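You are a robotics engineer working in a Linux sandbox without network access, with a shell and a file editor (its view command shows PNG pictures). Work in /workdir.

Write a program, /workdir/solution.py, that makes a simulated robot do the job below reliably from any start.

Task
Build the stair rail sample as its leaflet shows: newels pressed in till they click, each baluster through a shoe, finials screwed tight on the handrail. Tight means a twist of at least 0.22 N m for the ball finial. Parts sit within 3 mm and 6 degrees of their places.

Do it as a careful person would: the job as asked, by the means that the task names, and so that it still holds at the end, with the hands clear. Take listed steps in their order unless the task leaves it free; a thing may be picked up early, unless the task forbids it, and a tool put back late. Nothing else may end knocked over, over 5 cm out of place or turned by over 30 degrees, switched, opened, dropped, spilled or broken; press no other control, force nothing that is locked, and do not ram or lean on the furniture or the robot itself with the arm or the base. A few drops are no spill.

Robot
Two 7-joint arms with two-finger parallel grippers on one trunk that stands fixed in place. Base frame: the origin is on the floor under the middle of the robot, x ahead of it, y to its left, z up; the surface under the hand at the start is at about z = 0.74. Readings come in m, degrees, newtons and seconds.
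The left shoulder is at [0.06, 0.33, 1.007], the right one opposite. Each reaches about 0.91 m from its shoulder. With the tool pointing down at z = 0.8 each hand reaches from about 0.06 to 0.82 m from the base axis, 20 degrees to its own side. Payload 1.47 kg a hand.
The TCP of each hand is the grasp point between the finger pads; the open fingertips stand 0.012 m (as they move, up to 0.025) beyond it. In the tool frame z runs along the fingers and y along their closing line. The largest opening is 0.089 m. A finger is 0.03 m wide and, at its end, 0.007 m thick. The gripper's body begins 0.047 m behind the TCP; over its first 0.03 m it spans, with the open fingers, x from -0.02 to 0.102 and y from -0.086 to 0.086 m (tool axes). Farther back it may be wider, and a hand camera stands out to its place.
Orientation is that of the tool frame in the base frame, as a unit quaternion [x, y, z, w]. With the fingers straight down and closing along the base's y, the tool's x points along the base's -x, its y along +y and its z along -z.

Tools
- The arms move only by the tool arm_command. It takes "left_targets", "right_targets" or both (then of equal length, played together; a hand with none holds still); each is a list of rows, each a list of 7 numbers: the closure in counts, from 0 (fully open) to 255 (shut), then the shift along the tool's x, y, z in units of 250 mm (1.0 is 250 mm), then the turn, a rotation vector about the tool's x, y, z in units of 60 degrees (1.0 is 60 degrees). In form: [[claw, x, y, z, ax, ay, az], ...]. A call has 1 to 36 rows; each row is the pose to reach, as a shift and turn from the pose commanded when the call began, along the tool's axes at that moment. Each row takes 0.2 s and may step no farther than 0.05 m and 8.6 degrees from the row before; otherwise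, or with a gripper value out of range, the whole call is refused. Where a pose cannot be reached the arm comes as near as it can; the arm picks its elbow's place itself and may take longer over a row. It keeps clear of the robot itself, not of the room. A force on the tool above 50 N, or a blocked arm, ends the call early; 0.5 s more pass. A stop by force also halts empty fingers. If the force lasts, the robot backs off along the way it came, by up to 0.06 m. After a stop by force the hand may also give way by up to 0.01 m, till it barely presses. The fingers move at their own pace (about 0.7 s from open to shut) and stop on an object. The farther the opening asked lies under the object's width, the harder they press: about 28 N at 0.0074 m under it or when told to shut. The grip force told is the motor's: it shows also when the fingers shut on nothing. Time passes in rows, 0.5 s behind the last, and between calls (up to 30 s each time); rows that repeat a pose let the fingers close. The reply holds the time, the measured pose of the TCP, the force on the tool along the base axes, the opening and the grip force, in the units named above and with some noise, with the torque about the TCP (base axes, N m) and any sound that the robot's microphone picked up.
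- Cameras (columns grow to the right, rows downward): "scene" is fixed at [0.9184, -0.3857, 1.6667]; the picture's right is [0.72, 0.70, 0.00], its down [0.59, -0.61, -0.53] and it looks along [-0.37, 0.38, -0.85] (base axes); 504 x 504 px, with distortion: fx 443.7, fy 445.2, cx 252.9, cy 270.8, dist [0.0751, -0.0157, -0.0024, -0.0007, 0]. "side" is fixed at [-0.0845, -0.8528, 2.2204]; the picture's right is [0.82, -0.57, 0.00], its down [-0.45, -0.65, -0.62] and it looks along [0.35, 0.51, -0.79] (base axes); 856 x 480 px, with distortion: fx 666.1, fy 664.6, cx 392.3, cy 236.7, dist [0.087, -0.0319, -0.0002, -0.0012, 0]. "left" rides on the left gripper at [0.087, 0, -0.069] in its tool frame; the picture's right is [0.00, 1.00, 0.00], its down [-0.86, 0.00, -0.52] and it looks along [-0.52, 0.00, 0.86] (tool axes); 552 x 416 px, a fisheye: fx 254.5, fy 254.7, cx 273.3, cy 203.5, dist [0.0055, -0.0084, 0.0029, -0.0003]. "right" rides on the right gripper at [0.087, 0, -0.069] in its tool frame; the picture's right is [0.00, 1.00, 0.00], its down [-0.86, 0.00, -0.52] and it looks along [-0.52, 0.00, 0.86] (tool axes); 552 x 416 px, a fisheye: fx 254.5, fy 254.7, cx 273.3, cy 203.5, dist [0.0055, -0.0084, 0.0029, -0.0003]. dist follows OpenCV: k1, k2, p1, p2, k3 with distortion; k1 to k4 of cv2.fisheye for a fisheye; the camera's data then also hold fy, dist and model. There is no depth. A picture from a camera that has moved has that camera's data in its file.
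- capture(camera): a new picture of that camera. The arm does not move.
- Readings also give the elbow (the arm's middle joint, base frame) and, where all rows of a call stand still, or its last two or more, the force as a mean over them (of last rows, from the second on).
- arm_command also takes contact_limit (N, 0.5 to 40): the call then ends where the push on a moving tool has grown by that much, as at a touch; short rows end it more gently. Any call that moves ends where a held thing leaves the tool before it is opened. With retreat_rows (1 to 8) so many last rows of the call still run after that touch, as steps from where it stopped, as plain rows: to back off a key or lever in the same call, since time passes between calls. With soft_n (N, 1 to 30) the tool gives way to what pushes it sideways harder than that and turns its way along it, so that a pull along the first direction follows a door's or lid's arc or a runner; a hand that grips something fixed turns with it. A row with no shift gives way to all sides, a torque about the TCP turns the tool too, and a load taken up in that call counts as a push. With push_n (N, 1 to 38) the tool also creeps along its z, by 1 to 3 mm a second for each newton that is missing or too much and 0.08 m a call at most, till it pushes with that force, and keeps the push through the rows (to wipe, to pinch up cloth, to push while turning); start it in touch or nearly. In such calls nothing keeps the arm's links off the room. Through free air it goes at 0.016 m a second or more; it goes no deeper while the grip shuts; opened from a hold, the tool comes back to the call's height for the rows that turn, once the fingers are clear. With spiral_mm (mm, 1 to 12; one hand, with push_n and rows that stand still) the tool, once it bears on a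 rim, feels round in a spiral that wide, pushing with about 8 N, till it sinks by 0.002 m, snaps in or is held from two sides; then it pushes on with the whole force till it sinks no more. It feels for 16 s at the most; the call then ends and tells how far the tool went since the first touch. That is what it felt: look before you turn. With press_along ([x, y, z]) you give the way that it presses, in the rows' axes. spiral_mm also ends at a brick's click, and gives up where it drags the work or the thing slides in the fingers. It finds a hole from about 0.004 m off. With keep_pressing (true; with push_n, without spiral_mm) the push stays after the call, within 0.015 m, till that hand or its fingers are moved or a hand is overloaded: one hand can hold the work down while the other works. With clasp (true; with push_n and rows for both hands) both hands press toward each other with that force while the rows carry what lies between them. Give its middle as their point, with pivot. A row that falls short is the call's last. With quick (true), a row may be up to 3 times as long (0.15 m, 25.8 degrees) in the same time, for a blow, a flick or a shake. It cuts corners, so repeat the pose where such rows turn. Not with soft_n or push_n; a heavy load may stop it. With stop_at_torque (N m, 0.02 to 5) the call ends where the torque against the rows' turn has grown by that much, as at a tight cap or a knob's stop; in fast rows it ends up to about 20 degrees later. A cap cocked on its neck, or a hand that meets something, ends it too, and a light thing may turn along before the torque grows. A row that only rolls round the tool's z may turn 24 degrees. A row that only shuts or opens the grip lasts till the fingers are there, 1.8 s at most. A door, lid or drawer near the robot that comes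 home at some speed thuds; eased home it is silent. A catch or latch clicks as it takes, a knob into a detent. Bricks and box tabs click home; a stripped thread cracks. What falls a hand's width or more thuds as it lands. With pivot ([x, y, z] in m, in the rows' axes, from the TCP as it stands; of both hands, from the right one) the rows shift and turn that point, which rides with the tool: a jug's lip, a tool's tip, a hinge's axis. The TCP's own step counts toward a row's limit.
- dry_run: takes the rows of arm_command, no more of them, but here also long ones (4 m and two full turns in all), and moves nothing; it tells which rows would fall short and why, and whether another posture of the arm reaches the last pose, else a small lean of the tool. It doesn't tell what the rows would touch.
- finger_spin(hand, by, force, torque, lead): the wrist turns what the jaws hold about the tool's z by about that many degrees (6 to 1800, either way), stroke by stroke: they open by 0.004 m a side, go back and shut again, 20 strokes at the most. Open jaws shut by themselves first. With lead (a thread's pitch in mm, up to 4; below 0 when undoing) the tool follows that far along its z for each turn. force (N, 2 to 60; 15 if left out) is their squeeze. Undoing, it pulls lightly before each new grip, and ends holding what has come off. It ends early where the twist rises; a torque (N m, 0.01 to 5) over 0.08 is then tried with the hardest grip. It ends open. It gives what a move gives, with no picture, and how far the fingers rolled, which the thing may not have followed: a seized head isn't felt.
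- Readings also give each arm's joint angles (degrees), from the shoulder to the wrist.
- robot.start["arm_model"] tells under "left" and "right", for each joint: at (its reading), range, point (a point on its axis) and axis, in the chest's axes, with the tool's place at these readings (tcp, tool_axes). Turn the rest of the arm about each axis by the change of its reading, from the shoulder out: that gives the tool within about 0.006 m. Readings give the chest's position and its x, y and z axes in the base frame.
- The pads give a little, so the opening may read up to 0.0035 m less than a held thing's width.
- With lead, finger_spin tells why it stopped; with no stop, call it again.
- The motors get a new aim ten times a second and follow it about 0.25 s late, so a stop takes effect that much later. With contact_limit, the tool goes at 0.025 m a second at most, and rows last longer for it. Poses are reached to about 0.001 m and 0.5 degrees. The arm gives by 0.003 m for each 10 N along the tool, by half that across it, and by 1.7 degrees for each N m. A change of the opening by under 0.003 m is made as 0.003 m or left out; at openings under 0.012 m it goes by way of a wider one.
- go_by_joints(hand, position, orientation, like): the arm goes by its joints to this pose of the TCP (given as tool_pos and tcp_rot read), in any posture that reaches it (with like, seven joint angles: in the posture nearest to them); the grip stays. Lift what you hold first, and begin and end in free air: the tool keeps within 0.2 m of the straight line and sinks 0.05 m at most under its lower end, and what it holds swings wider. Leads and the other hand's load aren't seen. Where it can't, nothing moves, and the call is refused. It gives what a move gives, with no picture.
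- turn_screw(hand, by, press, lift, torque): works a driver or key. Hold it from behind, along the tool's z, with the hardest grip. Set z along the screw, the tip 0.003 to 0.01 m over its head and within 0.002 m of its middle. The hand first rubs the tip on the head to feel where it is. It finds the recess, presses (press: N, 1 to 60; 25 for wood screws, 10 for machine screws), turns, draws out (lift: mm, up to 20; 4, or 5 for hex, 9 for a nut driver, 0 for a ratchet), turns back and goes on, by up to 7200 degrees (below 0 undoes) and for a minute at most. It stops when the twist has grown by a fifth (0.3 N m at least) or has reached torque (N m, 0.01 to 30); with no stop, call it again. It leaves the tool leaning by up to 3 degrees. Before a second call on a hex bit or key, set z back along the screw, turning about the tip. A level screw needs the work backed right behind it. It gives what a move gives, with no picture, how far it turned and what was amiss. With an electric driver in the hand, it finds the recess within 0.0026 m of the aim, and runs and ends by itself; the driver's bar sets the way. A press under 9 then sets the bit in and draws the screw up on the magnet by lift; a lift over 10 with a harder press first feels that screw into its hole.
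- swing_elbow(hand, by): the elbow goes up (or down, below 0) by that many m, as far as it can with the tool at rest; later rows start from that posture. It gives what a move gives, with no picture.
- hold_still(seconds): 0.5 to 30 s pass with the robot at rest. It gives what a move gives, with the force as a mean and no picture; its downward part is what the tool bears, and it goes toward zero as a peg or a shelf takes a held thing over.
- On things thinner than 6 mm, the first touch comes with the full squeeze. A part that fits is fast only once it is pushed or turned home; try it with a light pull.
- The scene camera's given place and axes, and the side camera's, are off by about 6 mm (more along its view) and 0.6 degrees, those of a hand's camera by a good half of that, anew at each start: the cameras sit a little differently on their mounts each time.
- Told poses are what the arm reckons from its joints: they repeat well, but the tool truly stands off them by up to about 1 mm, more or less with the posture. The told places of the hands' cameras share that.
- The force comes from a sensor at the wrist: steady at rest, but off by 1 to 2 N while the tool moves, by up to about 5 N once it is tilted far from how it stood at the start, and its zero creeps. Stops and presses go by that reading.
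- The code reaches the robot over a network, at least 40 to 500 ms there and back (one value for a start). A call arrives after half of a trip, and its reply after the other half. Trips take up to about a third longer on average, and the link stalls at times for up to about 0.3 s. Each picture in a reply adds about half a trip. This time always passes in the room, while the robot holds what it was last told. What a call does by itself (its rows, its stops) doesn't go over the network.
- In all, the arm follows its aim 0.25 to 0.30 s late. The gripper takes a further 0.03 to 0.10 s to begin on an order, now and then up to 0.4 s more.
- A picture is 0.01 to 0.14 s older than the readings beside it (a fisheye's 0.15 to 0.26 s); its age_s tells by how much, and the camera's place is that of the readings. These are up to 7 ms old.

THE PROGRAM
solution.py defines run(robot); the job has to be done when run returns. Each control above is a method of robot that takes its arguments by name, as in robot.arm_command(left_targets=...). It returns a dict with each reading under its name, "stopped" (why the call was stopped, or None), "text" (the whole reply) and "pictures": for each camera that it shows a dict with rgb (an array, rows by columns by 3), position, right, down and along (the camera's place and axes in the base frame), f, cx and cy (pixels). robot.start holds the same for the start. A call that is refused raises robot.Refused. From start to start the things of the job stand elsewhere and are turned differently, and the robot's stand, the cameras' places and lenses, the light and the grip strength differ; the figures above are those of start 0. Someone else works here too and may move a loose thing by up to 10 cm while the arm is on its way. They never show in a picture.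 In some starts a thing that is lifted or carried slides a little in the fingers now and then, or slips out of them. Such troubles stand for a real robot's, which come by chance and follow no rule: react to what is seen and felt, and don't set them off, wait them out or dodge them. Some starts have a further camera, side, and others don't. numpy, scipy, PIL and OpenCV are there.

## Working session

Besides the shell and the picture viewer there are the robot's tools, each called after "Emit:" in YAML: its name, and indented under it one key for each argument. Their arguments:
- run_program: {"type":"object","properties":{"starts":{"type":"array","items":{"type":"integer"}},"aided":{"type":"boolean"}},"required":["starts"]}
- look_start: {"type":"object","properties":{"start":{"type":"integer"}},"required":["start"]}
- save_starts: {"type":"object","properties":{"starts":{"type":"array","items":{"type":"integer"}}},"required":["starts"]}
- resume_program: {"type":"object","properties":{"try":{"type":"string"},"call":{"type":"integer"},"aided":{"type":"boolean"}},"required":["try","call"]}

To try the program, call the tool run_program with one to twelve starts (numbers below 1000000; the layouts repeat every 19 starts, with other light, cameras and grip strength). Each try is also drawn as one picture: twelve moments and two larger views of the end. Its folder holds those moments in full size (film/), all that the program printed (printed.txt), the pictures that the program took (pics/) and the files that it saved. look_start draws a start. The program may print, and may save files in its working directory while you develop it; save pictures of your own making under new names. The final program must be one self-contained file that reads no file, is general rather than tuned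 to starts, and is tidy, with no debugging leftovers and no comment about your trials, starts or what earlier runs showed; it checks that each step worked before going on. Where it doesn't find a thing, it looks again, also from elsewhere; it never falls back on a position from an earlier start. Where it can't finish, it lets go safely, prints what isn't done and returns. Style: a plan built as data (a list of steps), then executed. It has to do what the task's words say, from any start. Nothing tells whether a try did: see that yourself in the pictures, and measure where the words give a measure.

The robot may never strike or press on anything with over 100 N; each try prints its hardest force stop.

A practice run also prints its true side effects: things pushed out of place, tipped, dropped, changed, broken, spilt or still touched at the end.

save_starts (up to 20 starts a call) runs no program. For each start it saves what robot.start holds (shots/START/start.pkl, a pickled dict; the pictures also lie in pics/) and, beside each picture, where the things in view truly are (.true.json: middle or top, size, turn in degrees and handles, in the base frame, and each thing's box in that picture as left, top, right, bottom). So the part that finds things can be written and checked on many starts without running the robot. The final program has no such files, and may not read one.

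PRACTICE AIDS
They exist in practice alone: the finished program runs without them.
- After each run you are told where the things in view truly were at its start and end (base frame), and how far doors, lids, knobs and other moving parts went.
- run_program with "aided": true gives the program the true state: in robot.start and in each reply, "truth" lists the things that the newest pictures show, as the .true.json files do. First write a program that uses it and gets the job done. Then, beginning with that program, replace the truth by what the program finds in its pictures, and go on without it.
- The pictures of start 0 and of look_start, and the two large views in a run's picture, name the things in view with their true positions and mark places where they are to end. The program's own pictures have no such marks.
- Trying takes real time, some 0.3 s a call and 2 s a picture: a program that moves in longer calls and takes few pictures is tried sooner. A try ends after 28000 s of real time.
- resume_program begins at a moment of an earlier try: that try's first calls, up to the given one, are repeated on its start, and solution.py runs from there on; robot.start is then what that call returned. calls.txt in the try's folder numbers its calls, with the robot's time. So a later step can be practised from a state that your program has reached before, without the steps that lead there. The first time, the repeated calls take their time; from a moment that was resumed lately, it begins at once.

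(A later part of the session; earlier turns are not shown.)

```bash
cd /workdir; cat src/45_arm.py src/50_plan.py src/65_layout.py
```

```text
class Arm:
    """What the planner knows of an arm: its chain, its posture and the other arm."""

    def __init__(self, name, start):
        self.name, self.rng = name, np.random.default_rng(0)
        self.chain = Chain(start["arm_model"][name], np.array(start["chest position"]))
        self.joints, self.opening = np.radians(start[name + "_joint angles"]), start[name + "_grip_width"]

    def boxes(self):
        tool = self.chain.forward(self.joints)[0][0]
        cubes = np.array([shift(*point) for point in self.chain.spine(self.joints)[0, ::3]])
        return joined([(cubes, np.full((len(cubes), 3), 0.07)), placed(tool, box_table(gripper_rows(0.089)))])

    def link_gaps(self, joints, room):
        """The gap between the room and the forearm and wrist in each posture."""
        points = self.chain.spine(joints)[:, 12:]
        return point_gaps(points.reshape(-1, 3), room).reshape(len(points), -1).min(1) - Chain.GIRTH

    def clearance(self, joints, opening, room, load=None):
        """The least gap between the room and the arm, its hand and its load (boxes in the tool frame)."""
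        poses, halves = joined([box_table(gripper_rows(opening)), *([load] if load else [])])
        tools = self.chain.forward(joints)[0]
        return min(gaps(tools[:, None] @ poses, halves, room).min(), self.link_gaps(joints, room).min())

    def sweep(self, joints, poses, opening, room):
        """The postures along a short way close to things, or None if it is not clear."""
        fingers, body = hand_gaps(np.array(poses), opening, room)
        if fingers.min() < 0.001 or body.min() < 0.0035:
            return None
        path = self.chain.follow(joints, poses)
        return path if path is not None and self.link_gaps(np.r_[path, [joints]], room).min() > 0.008 else None

    def between(self, first, last, step=0.012):
        """Postures on the straight way in joint space, so close that no point of the hand steps further."""
        count = int(np.abs(last - first) @ [0.7, 0.7, 0.4, 0.6, 0.3, 0.35, 0.2] / step / 1.5) + 2
        return np.linspace(first, last, count)

    def route(self, start, goal, opening, room, load=None, margin=0.02):
        """Postures that lead from start to goal clear of the room, as corners of a path, or None."""
        ends = np.array([start, goal])
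        tools = self.chain.forward(ends)[0]
        stops, seeds = [], []
        for k, rise in itertools.product((0, 1), (0.04, 0.09, 0.16, 0.24, 0.32)):
            inward = unit((self.chain.shoulder - tools[k, :3, 3]) * [1, 1, 0])
            stops += [shift(*inward * pull + [0, 0, rise]) @ tools[k] for pull in (0, 0.04 + rise / 2)]
            seeds += [ends[k]] * 2
        for share in self.rng.random(40):
            seeds.append(ends[0] + share * (ends[1] - ends[0]))
            stops.append(shift(*self.rng.normal((-0.05, 0, 0.15), 0.09)) @ self.chain.forward(seeds[-1])[0][0])
        nodes, arrived = self.chain.solve(np.array(stops), seeds, 20, limits=self.chain.limits * 0.96)
        nodes = np.array([*ends, *(node for node in nodes[arrived & (nodes[:, 3] < Chain.EASY[3, 1])]
                                   if self.clearance(node[None], opening, room, load) > margin)])
        places = self.chain.forward(nodes)[0][:, :3, 3]
        lengths = 0.05 + np.linalg.norm(places[:, None] - places, axis=2) \
            + 0.15 * np.linalg.norm(nodes[:, None] - nodes, axis=2)
        tight = [min(margin, self.clearance(end[None], opening, room, load) - 0.001) for end in ends]
        checked = set()
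        for _ in range(250):
            total, before = dijkstra(lengths, indices=0, return_predecessors=True)
            if np.isinf(total[1]):
                break
            path = [1]
            while path[0]:
                path.insert(0, before[path[0]])
            for a, b in zip(path, path[1:]):
                if (a, b) not in checked:
                    if not self._clear(nodes[a], nodes[b], [tight[n] if n < 2 else margin for n in (a, b)],
                                       margin, opening, room, load):
                        lengths[a, b] = lengths[b, a] = np.inf
                        break
                    checked.add((a, b))
            else:
                return nodes[path]
        return None

    def _clear(self, first, last, tight, margin, opening, room, load):
        """Whether a leg keeps the margin; near its ends, what the ends themselves keep is enough."""
        joints = self.between(first, last)
        places = self.chain.forward(joints)[0][:, :3, 3]
        needs = np.min([least + 0.15 * np.linalg.norm(places - end, axis=1)
                        for least, end in zip(tight, places[[0, -1]])] + [np.full(len(places), margin)], 0)
        poses, halves = joined([box_table(gripper_rows(opening)), *([load] if load else [])])
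        found = np.c_[gaps(self.chain.forward(joints)[0][:, None] @ poses, halves, room, margin),
                      self.link_gaps(joints, room)]
        return bool((found.min(1) >= needs - 1e-9).all())


# ---------------------------------------------------------------- planning grasps and paths

FURNITURE = box_table([(200, 1600, -900, 900, 600, TABLE / MM), (-120, 180, -480, 480, 600, 765),
                       (-100, 30, -50, 50, 600, 1700), (1060, 1600, -900, 900, 600, 1000),
                       (0, 1600, 860, 1000, 600, 1700), (0, 1600, -1000, -860, 600, 1700)])
COLUMNS = box_table([(-10, 130, y - 70, y + 70, 740, 1080) for y in (-330, 330)])
RETREATS = [(0.07, 0), (0.05, 0.04), (0.02, 0.06), (0.045, 0), (0.1, 0), (0.07, 0.07), (0.13, 0), (0.02, 0.11)]

Grasps = namedtuple("Grasps", "tools costs width")
Stop = namedtuple("Stop", "tool joints")
Visit = namedtuple("Visit", "pose tool width opening outside raised")
Move = namedtuple("Move", "part arm take leave cost")


class Handling:
    """How a shape is gripped and how it goes into its seat, in millimetres.

    It is gripped across its y on patches (x0, x1, z0, z1), at need also across its diagonal. heart is where the
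    pads had best be and need the least area they cover. hover is the height over the seat for a last look, slide
    what it goes by its own weight and play how far it may be off and still go in. It is lowered till it is pushed
    back with touch newtons; with less than home to go, it has found its way in. ends are the places along a long
    part that need a look of their own. most_lean limits how the hand may stand at the seat.
    """

    def __init__(self, shape, width, patches, heart, need, hover, home, play, slide=0, touch=6, ends=(),
                 leans=range(-180, 180, 5), diagonal=None, most_lean=91):
        self.shape, self.touch, self.ends, self.most_lean = shape, touch, ends, most_lean
        self.hover, self.home, self.play, self.slide = hover * MM, home * MM, play * MM, slide * MM
        self.sides = np.array(shape.alike()[::max(1, shape.turns // 12)])
        groups = [self._group(lean, patch, heart, need, width * MM) for lean in leans for patch in patches]
        for lean in leans if diagonal else []:
            tools, costs, _ = self._group(lean, (-3, 3, *patches[0][2:]), heart, 0.75 * need, diagonal * MM)
            groups.append(Grasps(turn("z", 45) @ tools, costs + 2, diagonal * MM))
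        self.groups = [group for group in groups if len(group.tools)]

    @staticmethod
    def _group(lean, patch, heart, need, width):
        """The grasps on one patch at one lean, the cheapest first."""
        (x0, x1, z0, z1), tip = patch, finger_tip(width) / MM
        spots = np.stack(np.meshgrid(np.linspace(x0, x1, 15), 0, np.linspace(z0, z1, 15)), -1).reshape(-1, 3)
        centred = tool_pose(np.clip([heart[0], 0, heart[1]], spots.min(0), spots.max(0)), 0, lean)
        offsets = np.stack(np.meshgrid([-16, -10, -5, 0, 5, 10, 16], 0, np.arange(-tip - 8, 15, 1.5)), -1)
        offsets = offsets.reshape(-1, 3)
        x, _, z = np.moveaxis(carry(inverse(centred), spots) - offsets[:, None], -1, 0)
        touched = (np.abs(x) < 14) & (z < tip - 1) & (z > tip - 36)
        area = touched.mean(1) * (x1 - x0) * (z1 - z0) + 1e-9
        off = np.linalg.norm((touched @ spots)[:, ::2] / (touched.sum(1)[:, None] + 1e-9) - heart, axis=1)
        costs = 1.5 * need / area + off / 60 + np.abs(offsets[:, 0]) / 40 + np.abs(offsets[:, 2] + 5) / 100
        order = np.argsort(costs)
        order = order[area[order] > need]
        tools = np.tile(centred, (len(order), 1, 1))
        tools[:, :3, 3] = carry(centred, offsets[order]) * MM
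        return Grasps(tools, costs[order], width)


UPRIGHT = range(-60, 61, 5)
ON_NEWEL = dict(width=42, heart=(0, 158), need=330, hover=37, home=10, play=1.2)
ON_BALUSTER = dict(width=12.7, patches=[(-6, 6, 152, 182), (-6, 6, 40, 78)], heart=(0, 168), need=150, hover=90,
                   home=12, play=0.9)
ON_SKIRT = dict(width=59, patches=[(-29, 29, 0, 17.5)], heart=(0, 9), need=70, hover=223, home=10, play=1.2, slide=20)
HANDLING = {handling.shape: handling for handling in [
    Handling(SHOE_RAIL, 46, [(-14, 14, 0, 16)], (0, 8), 150, hover=30, home=6, play=1, touch=4, leans=UPRIGHT),
    Handling(HANDRAIL, 50, [(-14, 14, 9, 33)], (0, 20), 330, hover=68, home=3, play=1, touch=3, ends=NEWEL_HOLES,
             leans=UPRIGHT),
    Handling(SHOE, 32, [(-16, 16, 0, 9.5)], (0, 5), 28, hover=25, home=10, play=1, diagonal=45),
    Handling(TWISTED, **ON_BALUSTER), Handling(KNUCKLE, **ON_BALUSTER),
    Handling(WHITE_NEWEL, patches=[(-21, 21, 135, 178), (-21, 21, 85, 125), (-21, 21, 25, 62)], **ON_NEWEL),
    Handling(OAK_NEWEL, patches=[(-21, 21, 148, 178), (-21, 21, 25, 62)], **ON_NEWEL),
    Handling(WHITE_SKIRT, **ON_SKIRT), Handling(OAK_SKIRT, **ON_SKIRT),
    Handling(FINIAL, 35, [(-4, 4, 30.4, 38.4)], (0, 34.4), 55, hover=48, home=10.5, play=1.2, touch=4, most_lean=1)]}


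def room_of(parts, *more):
    return joined([FURNITURE, COLUMNS, *more, *(placed(part.pose, part.shape.boxes) for part in parts)])


def hand_gaps(tools, opening, room, far=0.02):
    """The least gap of the fingers and of the rest of the hand to the room, for each tool pose."""
    poses, halves = box_table(gripper_rows(opening))
    found = gaps(tools[:, None] @ poses, halves, room, far)
    return found[:, :4].min(1), found[:, 4:].min(1)


def near(room, point, radius):
    keep = point_gaps(point[None], room)[0] < radius
    return room[0][keep], room[1][keep]


def lean_of(tools):
    """Radians by which tools lean away from pointing straight down."""
    return np.arccos(np.clip(-tools[..., 2, 2], -1, 1))


class Site:
    """A pose at which a part is taken or left, among other things. The ways to hold it are keyed (side, group).

    A seat is entered from the part's hover, any other site from where the part is free of its surroundings.
    """

    def __init__(self, part, pose, others, is_seat=False):
        shape = part.shape
        self.part, self.pose, self.others, self.handling = part, pose, others, HANDLING[shape]
        self.around, self.room = room_of(others), room_of([*others, Part("", shape, pose)])
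        self.close = near(self.room, carry(pose, shape.middle), 0.35)
        self.rise = self.handling.hover - self.handling.slide if is_seat else 0.02 + next(
            z for z in np.arange(0.005, 1, 0.005)
            if gaps(*placed(shift(z=z) @ pose, shape.boxes), self.around).min() > 0.0015)
        self.firsts = (pose @ self.handling.sides)[:, None] @ np.array([g.tools[0] for g in self.handling.groups])
        self.usable = (np.abs(self.firsts[..., 2, 1]) < 0.2) & \
            (lean_of(self.firsts) < np.radians(self.handling.most_lean if is_seat else 91))
        self._postures, self._costs, self._crowding, self._visits = {}, {}, {}, {}

    def costs(self, arm):
        """What each key costs the arm as far as is known: 0 before it is tried, infinite where it is of no use."""
        return self._costs.setdefault(arm, np.where(self.usable, 0.0, np.inf))

    def reach(self, arm, groups):
        """Works out the arm's postures for the groups that are marked True."""
        costs = self.costs(arm)
        new = (costs == 0) & groups
        if new.any():
            postures, strains = arm.chain.postures(self.firsts[new])
            costs[new] = strains + 0.35 * lean_of(self.firsts[new]) ** 2
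            self._postures.update({(arm, tuple(key)): posture for key, posture in zip(np.argwhere(new), postures)})

    def keys(self, arm):
        """(key, posture, cost) of the ways to hold it that the arm has been found to reach."""
        costs = self.costs(arm)
        return [(key, self._postures[arm, key], costs[key])
                for key in map(tuple, np.argwhere((costs > 0) & np.isfinite(costs)))]

    def tools(self, key):
        return self.pose @ self.handling.sides[key[0]] @ self.handling.groups[key[1]].tools

    def crowding(self, key):
        """For each grasp of a key: what its lack of room costs, and the opening with which to come and go."""
        if key not in self._crowding:
            tools, width = self.tools(key), self.handling.groups[key[1]].width
            costs, openings = np.full(len(tools), np.inf), np.zeros(len(tools))
            shut = hand_gaps(tools, width, near(self.around, tools[0, :3, 3], 0.12), 0.004)[0]
            for play, penalty in ((0.005, 0), (0.0025, 0.7)):
                tried = np.flatnonzero(np.isinf(costs) & (shut > 0.0014))
                fingers, body = hand_gaps(tools[tried], width + 2 * play, self.close)
                fingers = np.minimum(fingers, shut[tried])
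                cost = penalty + 2 * np.exp(-np.maximum(body, 0) / 0.005) + np.exp(-np.maximum(fingers, 0) / 0.001)
                costs[tried] = np.where((fingers > 0.0014) & (body > 0.004), cost, np.inf)
                openings[tried] = width + 2 * play
            self._crowding[key] = costs, openings
            for table in self._costs.values() if np.isinf(costs).all() else []:
                table[key] = np.inf
        return self._crowding[key]

    def visit(self, arm, key, grasp):
        """The ways of the empty and of the laden hand at a grasp, or None where they are not clear."""
        if (arm, key, grasp) not in self._visits:
            self._visits[arm, key, grasp] = self._visit(arm, key, grasp)
        if self._visits[arm, key, grasp] is None:
            self.costs(arm)[key] = np.inf
        return self._visits[arm, key, grasp]

    def _visit(self, arm, key, grasp):
        tool, opening, width = self.tools(key)[grasp], self.crowding(key)[1][grasp], self.handling.groups[key[1]].width
        joints, arrived = arm.chain.solve(tool, self._postures[arm, key], limits=Chain.EASY)
        lifted = line(tool, shift(z=self.rise) @ tool)
        laden = arm.sweep(joints[0], lifted, width, self.around) if arrived[0] else None
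        for back, up in [] if laden is None else RETREATS:
            outside = shift(z=up) @ tool @ shift(z=-back)
            empty = arm.sweep(joints[0], line(tool, outside, 0.01), opening, self.room)
            if empty is not None and all(arm.clearance(empty[-1:], wide, self.room) > 0.007
                                         for wide in (opening, 0.012, 0.04, 0.07)):
                return Visit(self.pose, tool, width, opening, Stop(outside, empty[-1]), Stop(lifted[-1], laden[-1]))
        return None

    def is_open(self, arms):
        """Whether any hand gets at the part."""
        for arm in arms:
            self.reach(arm, True)
            for key, _, _ in self.keys(arm):
                costs = self.crowding(key)[0] + self.handling.groups[key[1]].costs
                if np.isfinite(costs.min()) and self.visit(arm, key, costs.argmin()):
                    return True
        return False


def best_move(arms, here, there, below=np.inf):
    """The cheapest move of one hand between two sites, or None; leave.pose is the part's pose at its end."""
    handling, ranked, best, routeless = here.handling, [], None, set()
    for arm in arms:
        for site, other in ((here, there), (there, here)):
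            site.reach(arm, np.isfinite(other.costs(arm)).any(0))
        ends = {}
        for key, last, cost in there.keys(arm):
            ends.setdefault(key[1], []).append((key, last, cost))
        for key, first, cost in here.keys(arm):
            ranked += [(cost + more + 0.1 * np.abs(first - last).max(), arm, key, end)
                       for end, last, more in ends.get(key[1], [])]
    ranked.sort(key=lambda item: item[0] + handling.groups[item[2][1]].costs[0])
    for cost, arm, key, end in ranked:
        own = handling.groups[key[1]].costs
        if cost + own[0] > below - 0.15:
            break
        if (arm, key) in routeless or np.isinf(here.costs(arm)[key] + there.costs(arm)[end]) \
                or np.isinf(here.crowding(key)[0]).all():
            continue
        costs = cost + own + here.crowding(key)[0] + there.crowding(end)[0]
        grasp = costs.argmin()
        take = here.visit(arm, key, grasp) if costs[grasp] < below else None
        leave = take and there.visit(arm, end, grasp)
        if leave:
            load = placed(inverse(take.tool) @ here.pose, handling.shape.boxes)
            if arm.route(take.raised.joints, leave.raised.joints, take.width, here.around, load) is None:
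                routeless.add((arm, key))
                continue
            pose = there.pose @ handling.sides[end[0]] @ inverse(handling.sides[key[0]])
            best, below = Move(here.part, arm, take, leave._replace(pose=pose), costs[grasp]), costs[grasp]
    return best

# ---------------------------------------------------------------- choosing moves

# Where a part belongs on the base (mm). It goes onto the hosts within span of it; looks are spots (x, z) of the
# base that have to be seen beforehand, as the laden hand's camera misses them.
Place = namedtuple("Place", "name x z host span looks", defaults=("nothing", 0, ()))
RAIL = [Place("shoe rail", 0, 32)]
SHOES = [Place("shoe", x, 48, "shoe rail", 102) for x in BALUSTER_HOLES]
BALUSTERS = [Place(kind + " baluster", x, 8, "shoe rail", 102)
             for kind, x in zip(("twisted", "knuckle", "knuckle", "twisted"), BALUSTER_HOLES)]
NEWELS = [Place(kind + " newel", x, 10, looks=((x, 32),)) for kind, x in zip(("white", "oak"), NEWEL_HOLES)]
SKIRTS = [Place(kind + " skirt", x, 32, "newel") for kind, x in zip(("white", "oak"), NEWEL_HOLES)]
TOP = [Place("handrail", 0, 190, "newel", 170, tuple((x, 200) for x in NEWEL_HOLES))]
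FINIALS = [Place("finial", x, 230, "newel") for x in NEWEL_HOLES]
PLACES = RAIL + SHOES + BALUSTERS + NEWELS + SKIRTS + TOP + FINIALS


class Layout:
    """The things on the table, and the moves by which a part gets to its place."""

    def __init__(self, hands):
        self.hands, self.parts, self.ground, self.rng = hands, [], None, np.random.default_rng(0)

    @property
    def base(self):
        return self.named("base")[0]

    def named(self, name):
        return [part for part in self.parts if part.name == name]

    def without(self, *parts):
        return [part for part in self.parts if part not in parts]

    def built_at(self, place):
        return next((part for part in self.parts if part.place is place and part.seat is not None), None)

    def loose_for(self, place, parts):
        """The loose parts that may go to the place, those that were laid ready for it first."""
        fitting = [part for part in parts if part.name == place.name and part.seat is None]
        return [part for part in fitting if part.place is place] or [part for part in fitting if not part.place] \
            or fitting

    def seat_of(self, place):
        return self.base.pose @ shift(place.x * MM, 0, place.z * MM)

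    def mark_ground(self):
        """Notes the stretch of the table on which things may be put down."""
        corners = [carry(part.pose, part.shape.corners)[:, :2] for part in self.without(*self.named("leaflet"))]
        self.ground = cv2.convexHull(np.concatenate(corners).astype(np.float32))

    def sites(self, part, place):
        """The part's present site and its seat, among the things as they will stand when its turn comes."""
        others = self.without(part)
        for earlier in PLACES[:PLACES.index(place)]:
            for used in [] if self.built_at(earlier) else self.loose_for(earlier, others)[:1]:
                others[others.index(used)] = Part("", used.shape, self.seat_of(earlier))
        seat = shift(z=HANDLING[part.shape].slide) @ self.seat_of(place)
        return Site(part, part.pose, others), Site(part, seat, others, is_seat=True)

    def direct_move(self, place):
        best = None
        for part in self.loose_for(place, self.parts):
            best = best_move(self.hands, *self.sites(part, place), best.cost if best else np.inf) or best
        return best

    def detour(self, place):
        """A move to somewhere on the table: of a part for the place, else of one that stands in its way."""
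        options = self.loose_for(place, self.parts)
        for part in options:
            move = self.relay(part, self.sites(part, place)[1])
            if move:
                return move
        for blocker in filter(None, map(self.blocker_of, options)):
            own = next(place for place in PLACES if place.name == blocker.name and not self.built_at(place))
            move = self.relay(blocker, self.sites(blocker, own)[1])
            if move:
                return move
        return None

    def blocker_of(self, part):
        """A loose part that keeps the hands from this one, or None."""
        loose = sorted((other for other in self.without(part) if other.seat is None and other.shape in HANDLING),
                       key=lambda other: np.linalg.norm(other.middle[:2] - part.middle[:2]))
        for count in range(len(loose) + 1):
            if Site(part, part.pose, self.without(part, *loose[:count])).is_open(self.hands):
                return loose[count - 1] if count else None
        return None

    def resting_places(self, part):
        """Poses on free ground in which the part would lie still, as they come by chance, with their gaps."""
        rests = [rest for kind in RESTS[part.shape] for rest in kind if rest.steady]
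        room = joined(placed(other.pose, other.shape.boxes) for other in self.without(part))
        for _ in range(8000):
            pose = rests[self.rng.integers(len(rests))].at(*self.rng.uniform(*AREA.T), self.rng.uniform(0, 360))
            corners = carry(pose, part.shape.corners[::3])
            if all(cv2.pointPolygonTest(self.ground, corner[:2], True) > 0.015 for corner in corners):
                gap = gaps(*placed(pose, part.shape.boxes), room, 0.1).min()
                if gap > 0.025:
                    yield pose, gap

    def relay(self, part, there, spare=1):
        """The first of two moves that bring the part to there; with a spare move, at need the first of three."""
        here = Site(part, part.pose, self.without(part))
        best, below, handiest = None, np.inf, (np.inf, None)
        for count, (pose, gap) in enumerate(itertools.islice(self.resting_places(part), 150 * here.is_open(self.hands))):
            cramped = 2 * np.exp(-gap / 0.025)
            second = best_move(self.hands, Site(part, pose, there.others), there, below - cramped - 1)
            if second:
                between = Site(part, pose, here.others)
                handiest = min(handiest, (second.cost + cramped, between), key=lambda item: item[0])
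                first = best_move(self.hands, here, between, below - cramped - second.cost)
                if first:
                    best, below = first, first.cost + second.cost + cramped
            if best and count > 30:
                break
        if not best and spare and handiest[1]:
            return self.relay(part, handiest[1], spare - 1)
        return best
```

```bash
cd /workdir; cat src/20_view.py src/30_fit.py
```

```text
# ---------------------------------------------------------------- pictures

def told_pose(picture):
    return frame(squared([picture["right"], picture["down"], picture["along"]]).T, picture["position"])


class View:
    """A hand camera's picture with its place; mount is the camera's own error, colour its white."""

    def __init__(self, picture, tool, opening, mount=np.eye(4), colour=None):
        self.rgb = np.asarray(picture["rgb"], np.float32)
        self.told = told_pose(picture)
        self.focal = np.array([picture["f"], picture["fy"]])
        self.centre = np.array([picture["cx"], picture["cy"]])
        self.lens = np.array(picture["dist"], float)
        self.tool, self.opening = tool, opening
        self.place(mount)
        self.sight = self._sight()
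        self.balance(self.table_colour() if colour is None else colour)

    def place(self, mount):
        self.pose = self.told @ mount
        self.eye = self.pose[:3, 3]

    def project(self, points):
        x, y, z = np.moveaxis((points - self.eye) @ self.pose[:3, :3], -1, 0)
        radius = np.hypot(x, y) + 1e-9
        t = np.minimum(np.arctan2(radius, z), 1.6)
        k, t2 = self.lens, t * t
        scale = t * (1 + t2 * (k[0] + t2 * (k[1] + t2 * (k[2] + t2 * k[3])))) / radius
        return np.stack([x * scale * self.focal[0] + self.centre[0], y * scale * self.focal[1] + self.centre[1]], -1)

    @staticmethod
    def read(image, pixels, mode=cv2.INTER_LINEAR):
        grid = np.asarray(pixels, np.float32)
        values = cv2.remap(image, grid.reshape(len(grid), -1, 2), None, mode)
        return values.reshape(grid.shape[:-1] + image.shape[2:])

    def shows(self, pixels, past_fingers=False):
        """Whether the room is seen at the pixels; what lies between the fingers is not hidden by them."""
        return self.read(self.sight, pixels, cv2.INTER_NEAREST) + past_fingers > 1

    def _sight(self):
        """What each pixel shows: 0 the lens's rim or the palm, 1 a finger, 2 the room."""
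        height, width = self.rgb.shape[:2]
        v, u = np.mgrid[:height, :width]
        free = (np.hypot(u - self.centre[0], v - self.centre[1]) < 0.49 * width).astype(np.uint8)
        free[:2], free[int(0.86 * height):], free[:, :2], free[:, -2:] = 0, 0, 0, 0
        framed = free.copy()
        for row in gripper_rows(self.opening)[:8]:
            spans = [np.linspace(low, high, 4) * MM for low, high in np.reshape(row, (3, 2))]
            pixels = self.project(carry(self.tool, np.array(list(itertools.product(*spans)))))
            cv2.fillConvexPoly(free, cv2.convexHull(pixels.round().astype(np.int32)), 0)
        return cv2.erode(free + framed, np.ones((5, 5), np.uint8))

    def _table_pixels(self):
        pixels = self.project(table_grid(0.008)).reshape(-1, 1, 2)
        colours = self.read(self.rgb, pixels)[self.shows(pixels)] + 1
        return colours[colours.sum(1) > 150] if len(colours) > 200 else self.rgb[self.sight > 1] + 1

    def table_colour(self):
        colours = self._table_pixels()
        warmth = (colours[:, 0] - colours[:, 2]) / colours.sum(1)
        grey = np.median(colours[warmth < np.percentile(warmth, 20) + 0.05], 0)
        return grey / grey.mean()

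    def balance(self, colour):
        """Two channels, lightness and warmth, in which the table reads about (1, 0)."""
        colours = self._table_pixels() / colour
        grey = colours[np.abs(colours[:, 0] - colours[:, 2]) < 0.06 * colours.sum(1)]
        level = np.clip(np.median(grey), 90, 200) if len(grey) > 50 else 140
        red, green, blue = np.moveaxis(self.rgb / (colour * level).astype(np.float32), -1, 0)
        self.tones = cv2.GaussianBlur(np.dstack([(red + green + blue) / 3, red - blue]), (0, 0), 0.6)


def stuff_of(tones):
    """How much lightness and warmth look like wood, iron and white paint, each from 0 to 1."""
    light, warmth = tones[..., 0], tones[..., 1] / (tones[..., 0] + 0.1)
    wood = np.clip((warmth - 0.15) / 0.3, 0, 1)
    iron = np.clip((0.6 - light) / 0.25, 0, 1) * (1 - wood)
    white = np.clip((light - 0.95) / 0.4, 0, 1) * (1 - wood)
    return np.stack([wood, iron, white], -1)


AREA = np.array([[0.2, 1.0], [-0.7, 0.72]])


def table_grid(step, z=TABLE, area=AREA):
    xs, ys = (np.arange(low, high, step, dtype=np.float32) for low, high in area)
    return np.stack(np.broadcast_arrays(xs[:, None], ys[None], np.float32(z)), -1)


# ---------------------------------------------------------------- calibration of a hand's camera

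def table_matches(views, reach):
    """Spots of the table's grain found in two views each: (view, view, ray, ray), rays in camera axes."""
    grid, half, grains, usable = table_grid(MM), 12, [], []
    for view in views:
        pixels = view.project(grid)
        tones = view.read(view.tones, pixels, cv2.INTER_CUBIC)
        rays = unit(grid - view.eye)
        bare = (stuff_of(cv2.GaussianBlur(tones, (0, 0), 1.5))[..., :2].sum(-1) < 0.15) & (rays[..., 2] < -0.6)
        bare &= (rays @ view.pose[:3, 2] > 0.55) & view.shows(pixels)
        usable.append(cv2.erode(bare.astype(np.uint8), np.ones((2 * half + 5,) * 2, np.uint8), borderValue=0))
        light = np.log(np.maximum(tones[..., 0], 0.05))
        grains.append(cv2.GaussianBlur(light, (0, 0), 1) - cv2.GaussianBlur(light, (0, 0), 6))
    found, wide = [], half + reach
    for i, j in itertools.combinations(range(len(views)), 2):
        both = np.pad((usable[i] & usable[j])[wide:-wide, wide:-wide], wide)
        spots = cv2.goodFeaturesToTrack(grains[i], 40, 0.02, 18, mask=both, blockSize=11) if both.any() else None
        for v, u in ([] if spots is None else spots.reshape(-1, 2).astype(int)):
            offset = peak_offset(cv2.matchTemplate(grains[j][u - wide:u + wide + 1, v - wide:v + wide + 1],
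                                                   grains[i][u - half:u + half + 1, v - half:v + half + 1],
                                                   cv2.TM_CCOEFF_NORMED))
            if offset is not None:
                found.append((i, j, carry(inverse(views[i].pose), grid[u, v]),
                              carry(inverse(views[j].pose), grid[u, v] + np.r_[offset, 0] * MM)))
    return found


def peak_offset(match):
    """Where a clear peak of a correlation lies from its middle, or None."""
    a, b = np.unravel_index(match.argmax(), match.shape)
    if match[a, b] < 0.75 or min(a, b) < 1 or max(a, b) > len(match) - 2:
        return None
    m = match[a - 1:a + 2, b - 1:b + 2].astype(float)
    mixed = (m[2, 2] + m[0, 0] - m[2, 0] - m[0, 2]) / 4
    curve = np.array([[m[2, 1] + m[0, 1] - 2 * m[1, 1], mixed], [mixed, m[1, 2] + m[1, 0] - 2 * m[1, 1]]])
    if np.linalg.eigvalsh(curve).max() > -0.02:
        return None
    return np.array([a, b]) - len(match) // 2 - np.linalg.solve(curve, [m[2, 1] - m[0, 1], m[1, 2] - m[1, 0]]) / 2


def calibrate(views):
    """The camera's mount error that makes all views agree on the table, and their misfit (None: too little seen)."""
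    told, spread = np.array([view.told for view in views]), np.repeat([0.004, 0.008], 3)
    error, misfit = np.zeros(6), None
    for reach in (16, 5):
        matches = table_matches(views, reach)
        if len(matches) < 60:
            break
        first, second, rays_first, rays_second = (np.array(column) for column in zip(*matches))

        def residuals(scaled):
            poses = told @ nudged(np.eye(4), scaled * spread, np.zeros(3))
            spots = []
            for index, rays in ((first, rays_first), (second, rays_second)):
                eye, way = poses[index, :3, 3], np.einsum("nij,nj->ni", poses[index, :3, :3], rays)
                spots.append(eye[:, :2] + way[:, :2] * ((TABLE - eye[:, 2]) / way[:, 2])[:, None])
            return np.r_[(spots[0] - spots[1]).ravel() / 0.0003, scaled]

        for loss in ("soft_l1", "cauchy"):
            result = least_squares(residuals, error, loss=loss)
            error = result.x
        misfit = float(np.median(np.abs(result.fun))) * 0.0003
        for view in views:
            view.place(nudged(np.eye(4), error * spread, np.zeros(3)))
    return nudged(np.eye(4), error * spread, np.zeros(3)), misfit


# ---------------------------------------------------------------- fitting a drawing to pictures

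class Part:
    """A thing in the room. Once built in, it has its place and its seat, its pose on the base."""

    def __init__(self, name, shape, pose=None):
        self.name, self.shape, self.pose, self.place, self.seat = name, shape, pose, None, None

    @property
    def middle(self):
        return carry(self.pose, self.shape.middle)


class Outline:
    """The edges of a thing that a view should show, with what the picture holds across each of them."""
    STEP = 0.5

    def __init__(self, shape, pose, view, others, reach):
        eye = carry(inverse(pose), view.eye)
        facing = np.einsum("nkj,nj->nk", shape.normals, unit(eye - shape.points))
        front = facing > 0.02
        rim = (front[:, 0] != front[:, 1]) & ~shape.mark
        plain = (shape.stuff != IRON) | (np.linalg.norm(eye - shape.points, axis=1) < 0.15)
        inner = (shape.sharp | shape.mark) & (facing.min(1) > 0.15) & plain
        keep = np.flatnonzero(rim | inner)
        points = carry(pose, shape.points[keep])
        pixels = view.project(points)
        gripped = (np.abs(carry(inverse(view.tool), points)[:, 1]) < view.opening / 2 + 0.002) & (shape.stuff[keep] != IRON)
        shown = view.shows(pixels[:, None], gripped[:, None])[:, 0] if len(keep) else gripped
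        for thing, place in [(shape, pose)] + [(other.shape, other.pose) for other in others]:
            back = inverse(place)
            shown[shown] = ~thing.hides(carry(back, view.eye), carry(back, points[shown]))
        keep, self.points, self.pixels = keep[shown], points[shown], pixels[shown]
        self.count = len(keep)
        if not self.count:
            return
        upward = shape.normals[keep] @ pose[2, :3]
        self.stuff = shape.stuff[keep]
        stepped = (shape.mark[keep] | (np.abs(upward[:, 0] - upward[:, 1]) > 0.6)) & (self.stuff != IRON)
        self.kind = np.where(rim[keep], SILHOUETTE, np.where(stepped, STEP, CREASE))
        side = np.where(rim[keep], front[keep, 1], upward[:, 1] > upward[:, 0] + 0.01).astype(int)
        self.lit = upward[np.arange(self.count), side] > 0.6
        self.motion = np.stack([view.project(self.points + step) - self.pixels for step in np.eye(3) * 1e-4], -1) / 1e-4
        along, inward = (np.einsum("nij,nj->ni", self.motion, way @ pose[:3, :3].T)
                         for way in (shape.along[keep], shape.into[keep, side]))
        self.weight = np.minimum(np.linalg.norm(along, axis=1) * shape.length[keep] / 3, 1.5)
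        along = unit(along)
        self.normal = along[:, ::-1] * [1, -1]
        self.normal *= np.where(np.sum(self.normal * inward, 1) < 0, -1, 1)[:, None]
        self._read(view, along, reach, gripped[shown])

    def _read(self, view, along, reach, gripped):
        offsets = np.arange(-reach - 2, reach + 2.1, self.STEP)
        line = self.pixels[:, None] + offsets[:, None] * self.normal[:, None]
        tones = sum(view.read(view.tones, line + k * along[:, None]) for k in (-1.2, 0, 1.2)) / 3
        light, warmth = np.moveaxis((tones[:, 5:-3] - tones[:, 3:-5]), -1, 0)
        self.inside, outside = stuff_of(tones[:, 8:]), stuff_of(tones[:, :-8])
        rim = np.select([self.stuff[:, None] == k for k in (WOOD, IRON, WHITE)],
                        [np.maximum(warmth, 0) * 1.3 + np.abs(light) * outside[..., 1] + outside[..., 0]
                         * np.hypot(light, warmth) * self.inside[..., 0],
                         np.maximum(-light, 0) * (1 - self.inside[..., 0]),
                         np.where(self.lit[:, None], np.maximum(light, 0), np.abs(light)) + np.maximum(-warmth, 0)],
                        np.abs(light) + np.maximum(-warmth, 0))
        self.evidence = np.select([self.kind[:, None] == SILHOUETTE, self.kind[:, None] == STEP],
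                                  [rim, np.maximum(light, 0)], np.abs(light) * (0.7 + 1.5 * self.inside[..., 1]))
        self.evidence *= view.shows(line[:, 4:-4], gripped[:, None])

    def slopes(self, pivot):
        """How far each edge moves along its normal, in pixels, for a twist about the pivot."""
        push = np.einsum("ni,nij->nj", self.normal, self.motion)
        return np.c_[push, np.cross(self.points - pivot, push)]


def peaks_of(evidence):
    """Offsets (pixels) and strengths (0 to 1) of the edges found along each line."""
    before, here, after = evidence[:, :-2], evidence[:, 1:-1], evidence[:, 2:]
    top = (here > before) & (here >= after)
    fine = np.where(top, (after - before) / (2 * (2 * here - before - after) + 1e-9), 0)
    offsets = (np.arange(here.shape[1]) - here.shape[1] // 2 + fine) * Outline.STEP
    return offsets, np.where(top, here ** 2 / (here ** 2 + 0.07 ** 2), 0)


def freedom(shifts, turns, axes=np.eye(3)):
    """Columns of twists, one spread long each: shifts (mm) along and turns (degrees) about the axes."""
    spread = np.r_[np.array(shifts) * MM, np.radians(turns)]
    return (np.kron(np.eye(2), axes) * spread)[:, spread > 0]


def on_table(millimetres, degrees, height=0):
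    return freedom((millimetres, millimetres, height), (0, 0, degrees))


def outlines(shape, pose, views, others, reach):
    found = [Outline(shape, pose, view, others, reach) for view in views]
    return [outline for outline in found if outline.count]


def gathered(seen, name):
    return np.concatenate([getattr(outline, name) for outline in seen])


def evened(weight, slopes):
    """Weights that give every direction of motion the same say, so that a bar's ends count like its sides."""
    normal = slopes.T @ (slopes * weight[:, None])
    normal += 0.02 * np.trace(normal) / len(normal) * np.eye(len(normal))
    return weight * np.sum(slopes @ np.linalg.inv(normal) * slopes, 1)


def fit(shape, start, views, free, others=(), pivot=None, search=True):
    """The pose near start, within the given freedom, whose edges lie on those in the views."""
    pivot = carry(start, shape.middle) if pivot is None else pivot
    amounts, pose = np.zeros(free.shape[1]), start
    for stage, width in enumerate((None, 1.5, 0.8) if search else (1.5, 0.8)):
        seen = outlines(shape, pose, views, others, 5 if width else 24)
        if not seen:
            break
        slopes = np.concatenate([outline.slopes(pivot) for outline in seen]) @ free
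        evidence, weight = gathered(seen, "evidence"), gathered(seen, "weight")
        if width is None:
            amounts = searched(evidence, slopes, evened(weight, slopes))
        else:
            amounts = amounts + settled(evidence, slopes, weight, amounts, width)
        pose = nudged(start, free @ amounts, pivot)
    return pose


def searched(evidence, slopes, weight):
    """The amounts, out of many tried, that bring most edges onto evidence."""
    rng = np.random.default_rng(0)
    rows, weight = np.unique(rng.choice(len(weight), 600, p=weight / weight.sum()), return_counts=True)
    evidence, slopes = evidence[rows], slopes[rows]
    strength = (evidence ** 2 / (evidence ** 2 + 0.1 ** 2)).astype(np.float32)
    best, middle = np.zeros(slopes.shape[1]), evidence.shape[1] // 2
    for scale, count, blur in ((1.0, 2500, 3.0), (0.3, 500, 2.0), (0.1, 300, 1.0)):
        smooth = np.pad(cv2.GaussianBlur(strength, (15, 1), blur), ((0, 0), (1, 1)))
        tries = best + scale * np.r_[[best * 0], rng.normal(size=(count, len(best)))]
        index = np.clip(np.round(tries @ slopes.T / Outline.STEP).astype(int) + middle + 1, 0, smooth.shape[1] - 1)
        score = smooth[np.arange(len(weight)), index] @ weight / weight.sum() - 0.004 * np.sum(tries ** 2, 1)
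        best = tries[score.argmax()]
    return best


def settled(evidence, slopes, weight, amounts, width):
    """The robust least-squares step that draws each edge to the peaks near it."""
    offsets, strength = peaks_of(evidence)
    step = np.zeros(len(amounts))
    for _ in range(8):
        misses = offsets - (slopes @ step)[:, None]
        belief = strength * np.exp(-0.5 * (misses / width) ** 2)
        belief /= belief.sum(1, keepdims=True) + 0.15
        trust = weight / (2 * width ** 2)
        normal = slopes.T @ (slopes * (belief.sum(1) * trust)[:, None]) + np.eye(len(step))
        step += np.linalg.solve(normal, slopes.T @ (np.sum(belief * misses, 1) * trust) - amounts - step)
    return step


def support(shape, pose, views, others=()):
    """The share of a thing's edges that the views bear out, and how many edges they could show."""
    seen = outlines(shape, pose, views, others, 3)
    if not seen:
        return 0.0, 0.0
    offsets, strength = peaks_of(gathered(seen, "evidence"))
    borne = (strength * np.exp(-0.5 * (offsets / 1.1) ** 2)).max(1)
    weight, stuff = gathered(seen, "weight"), gathered(seen, "stuff")
    wood, iron, _ = gathered(seen, "inside")[:, 6].T
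    colour = np.select([stuff == WOOD, stuff == IRON, stuff == WHITE], [wood, iron, 1 - wood - iron], 1 - wood)
    rim = weight * (gathered(seen, "kind") == SILHOUETTE)
    right_colour = min(1.0, colour @ rim / (rim.sum() + 1e-9) / 0.7)
    say = evened(weight, np.concatenate([outline.slopes(pose[:3, 3])[:, :2] for outline in seen]))
    return float(borne @ say / say.sum() * right_colour), float(weight.sum())
```

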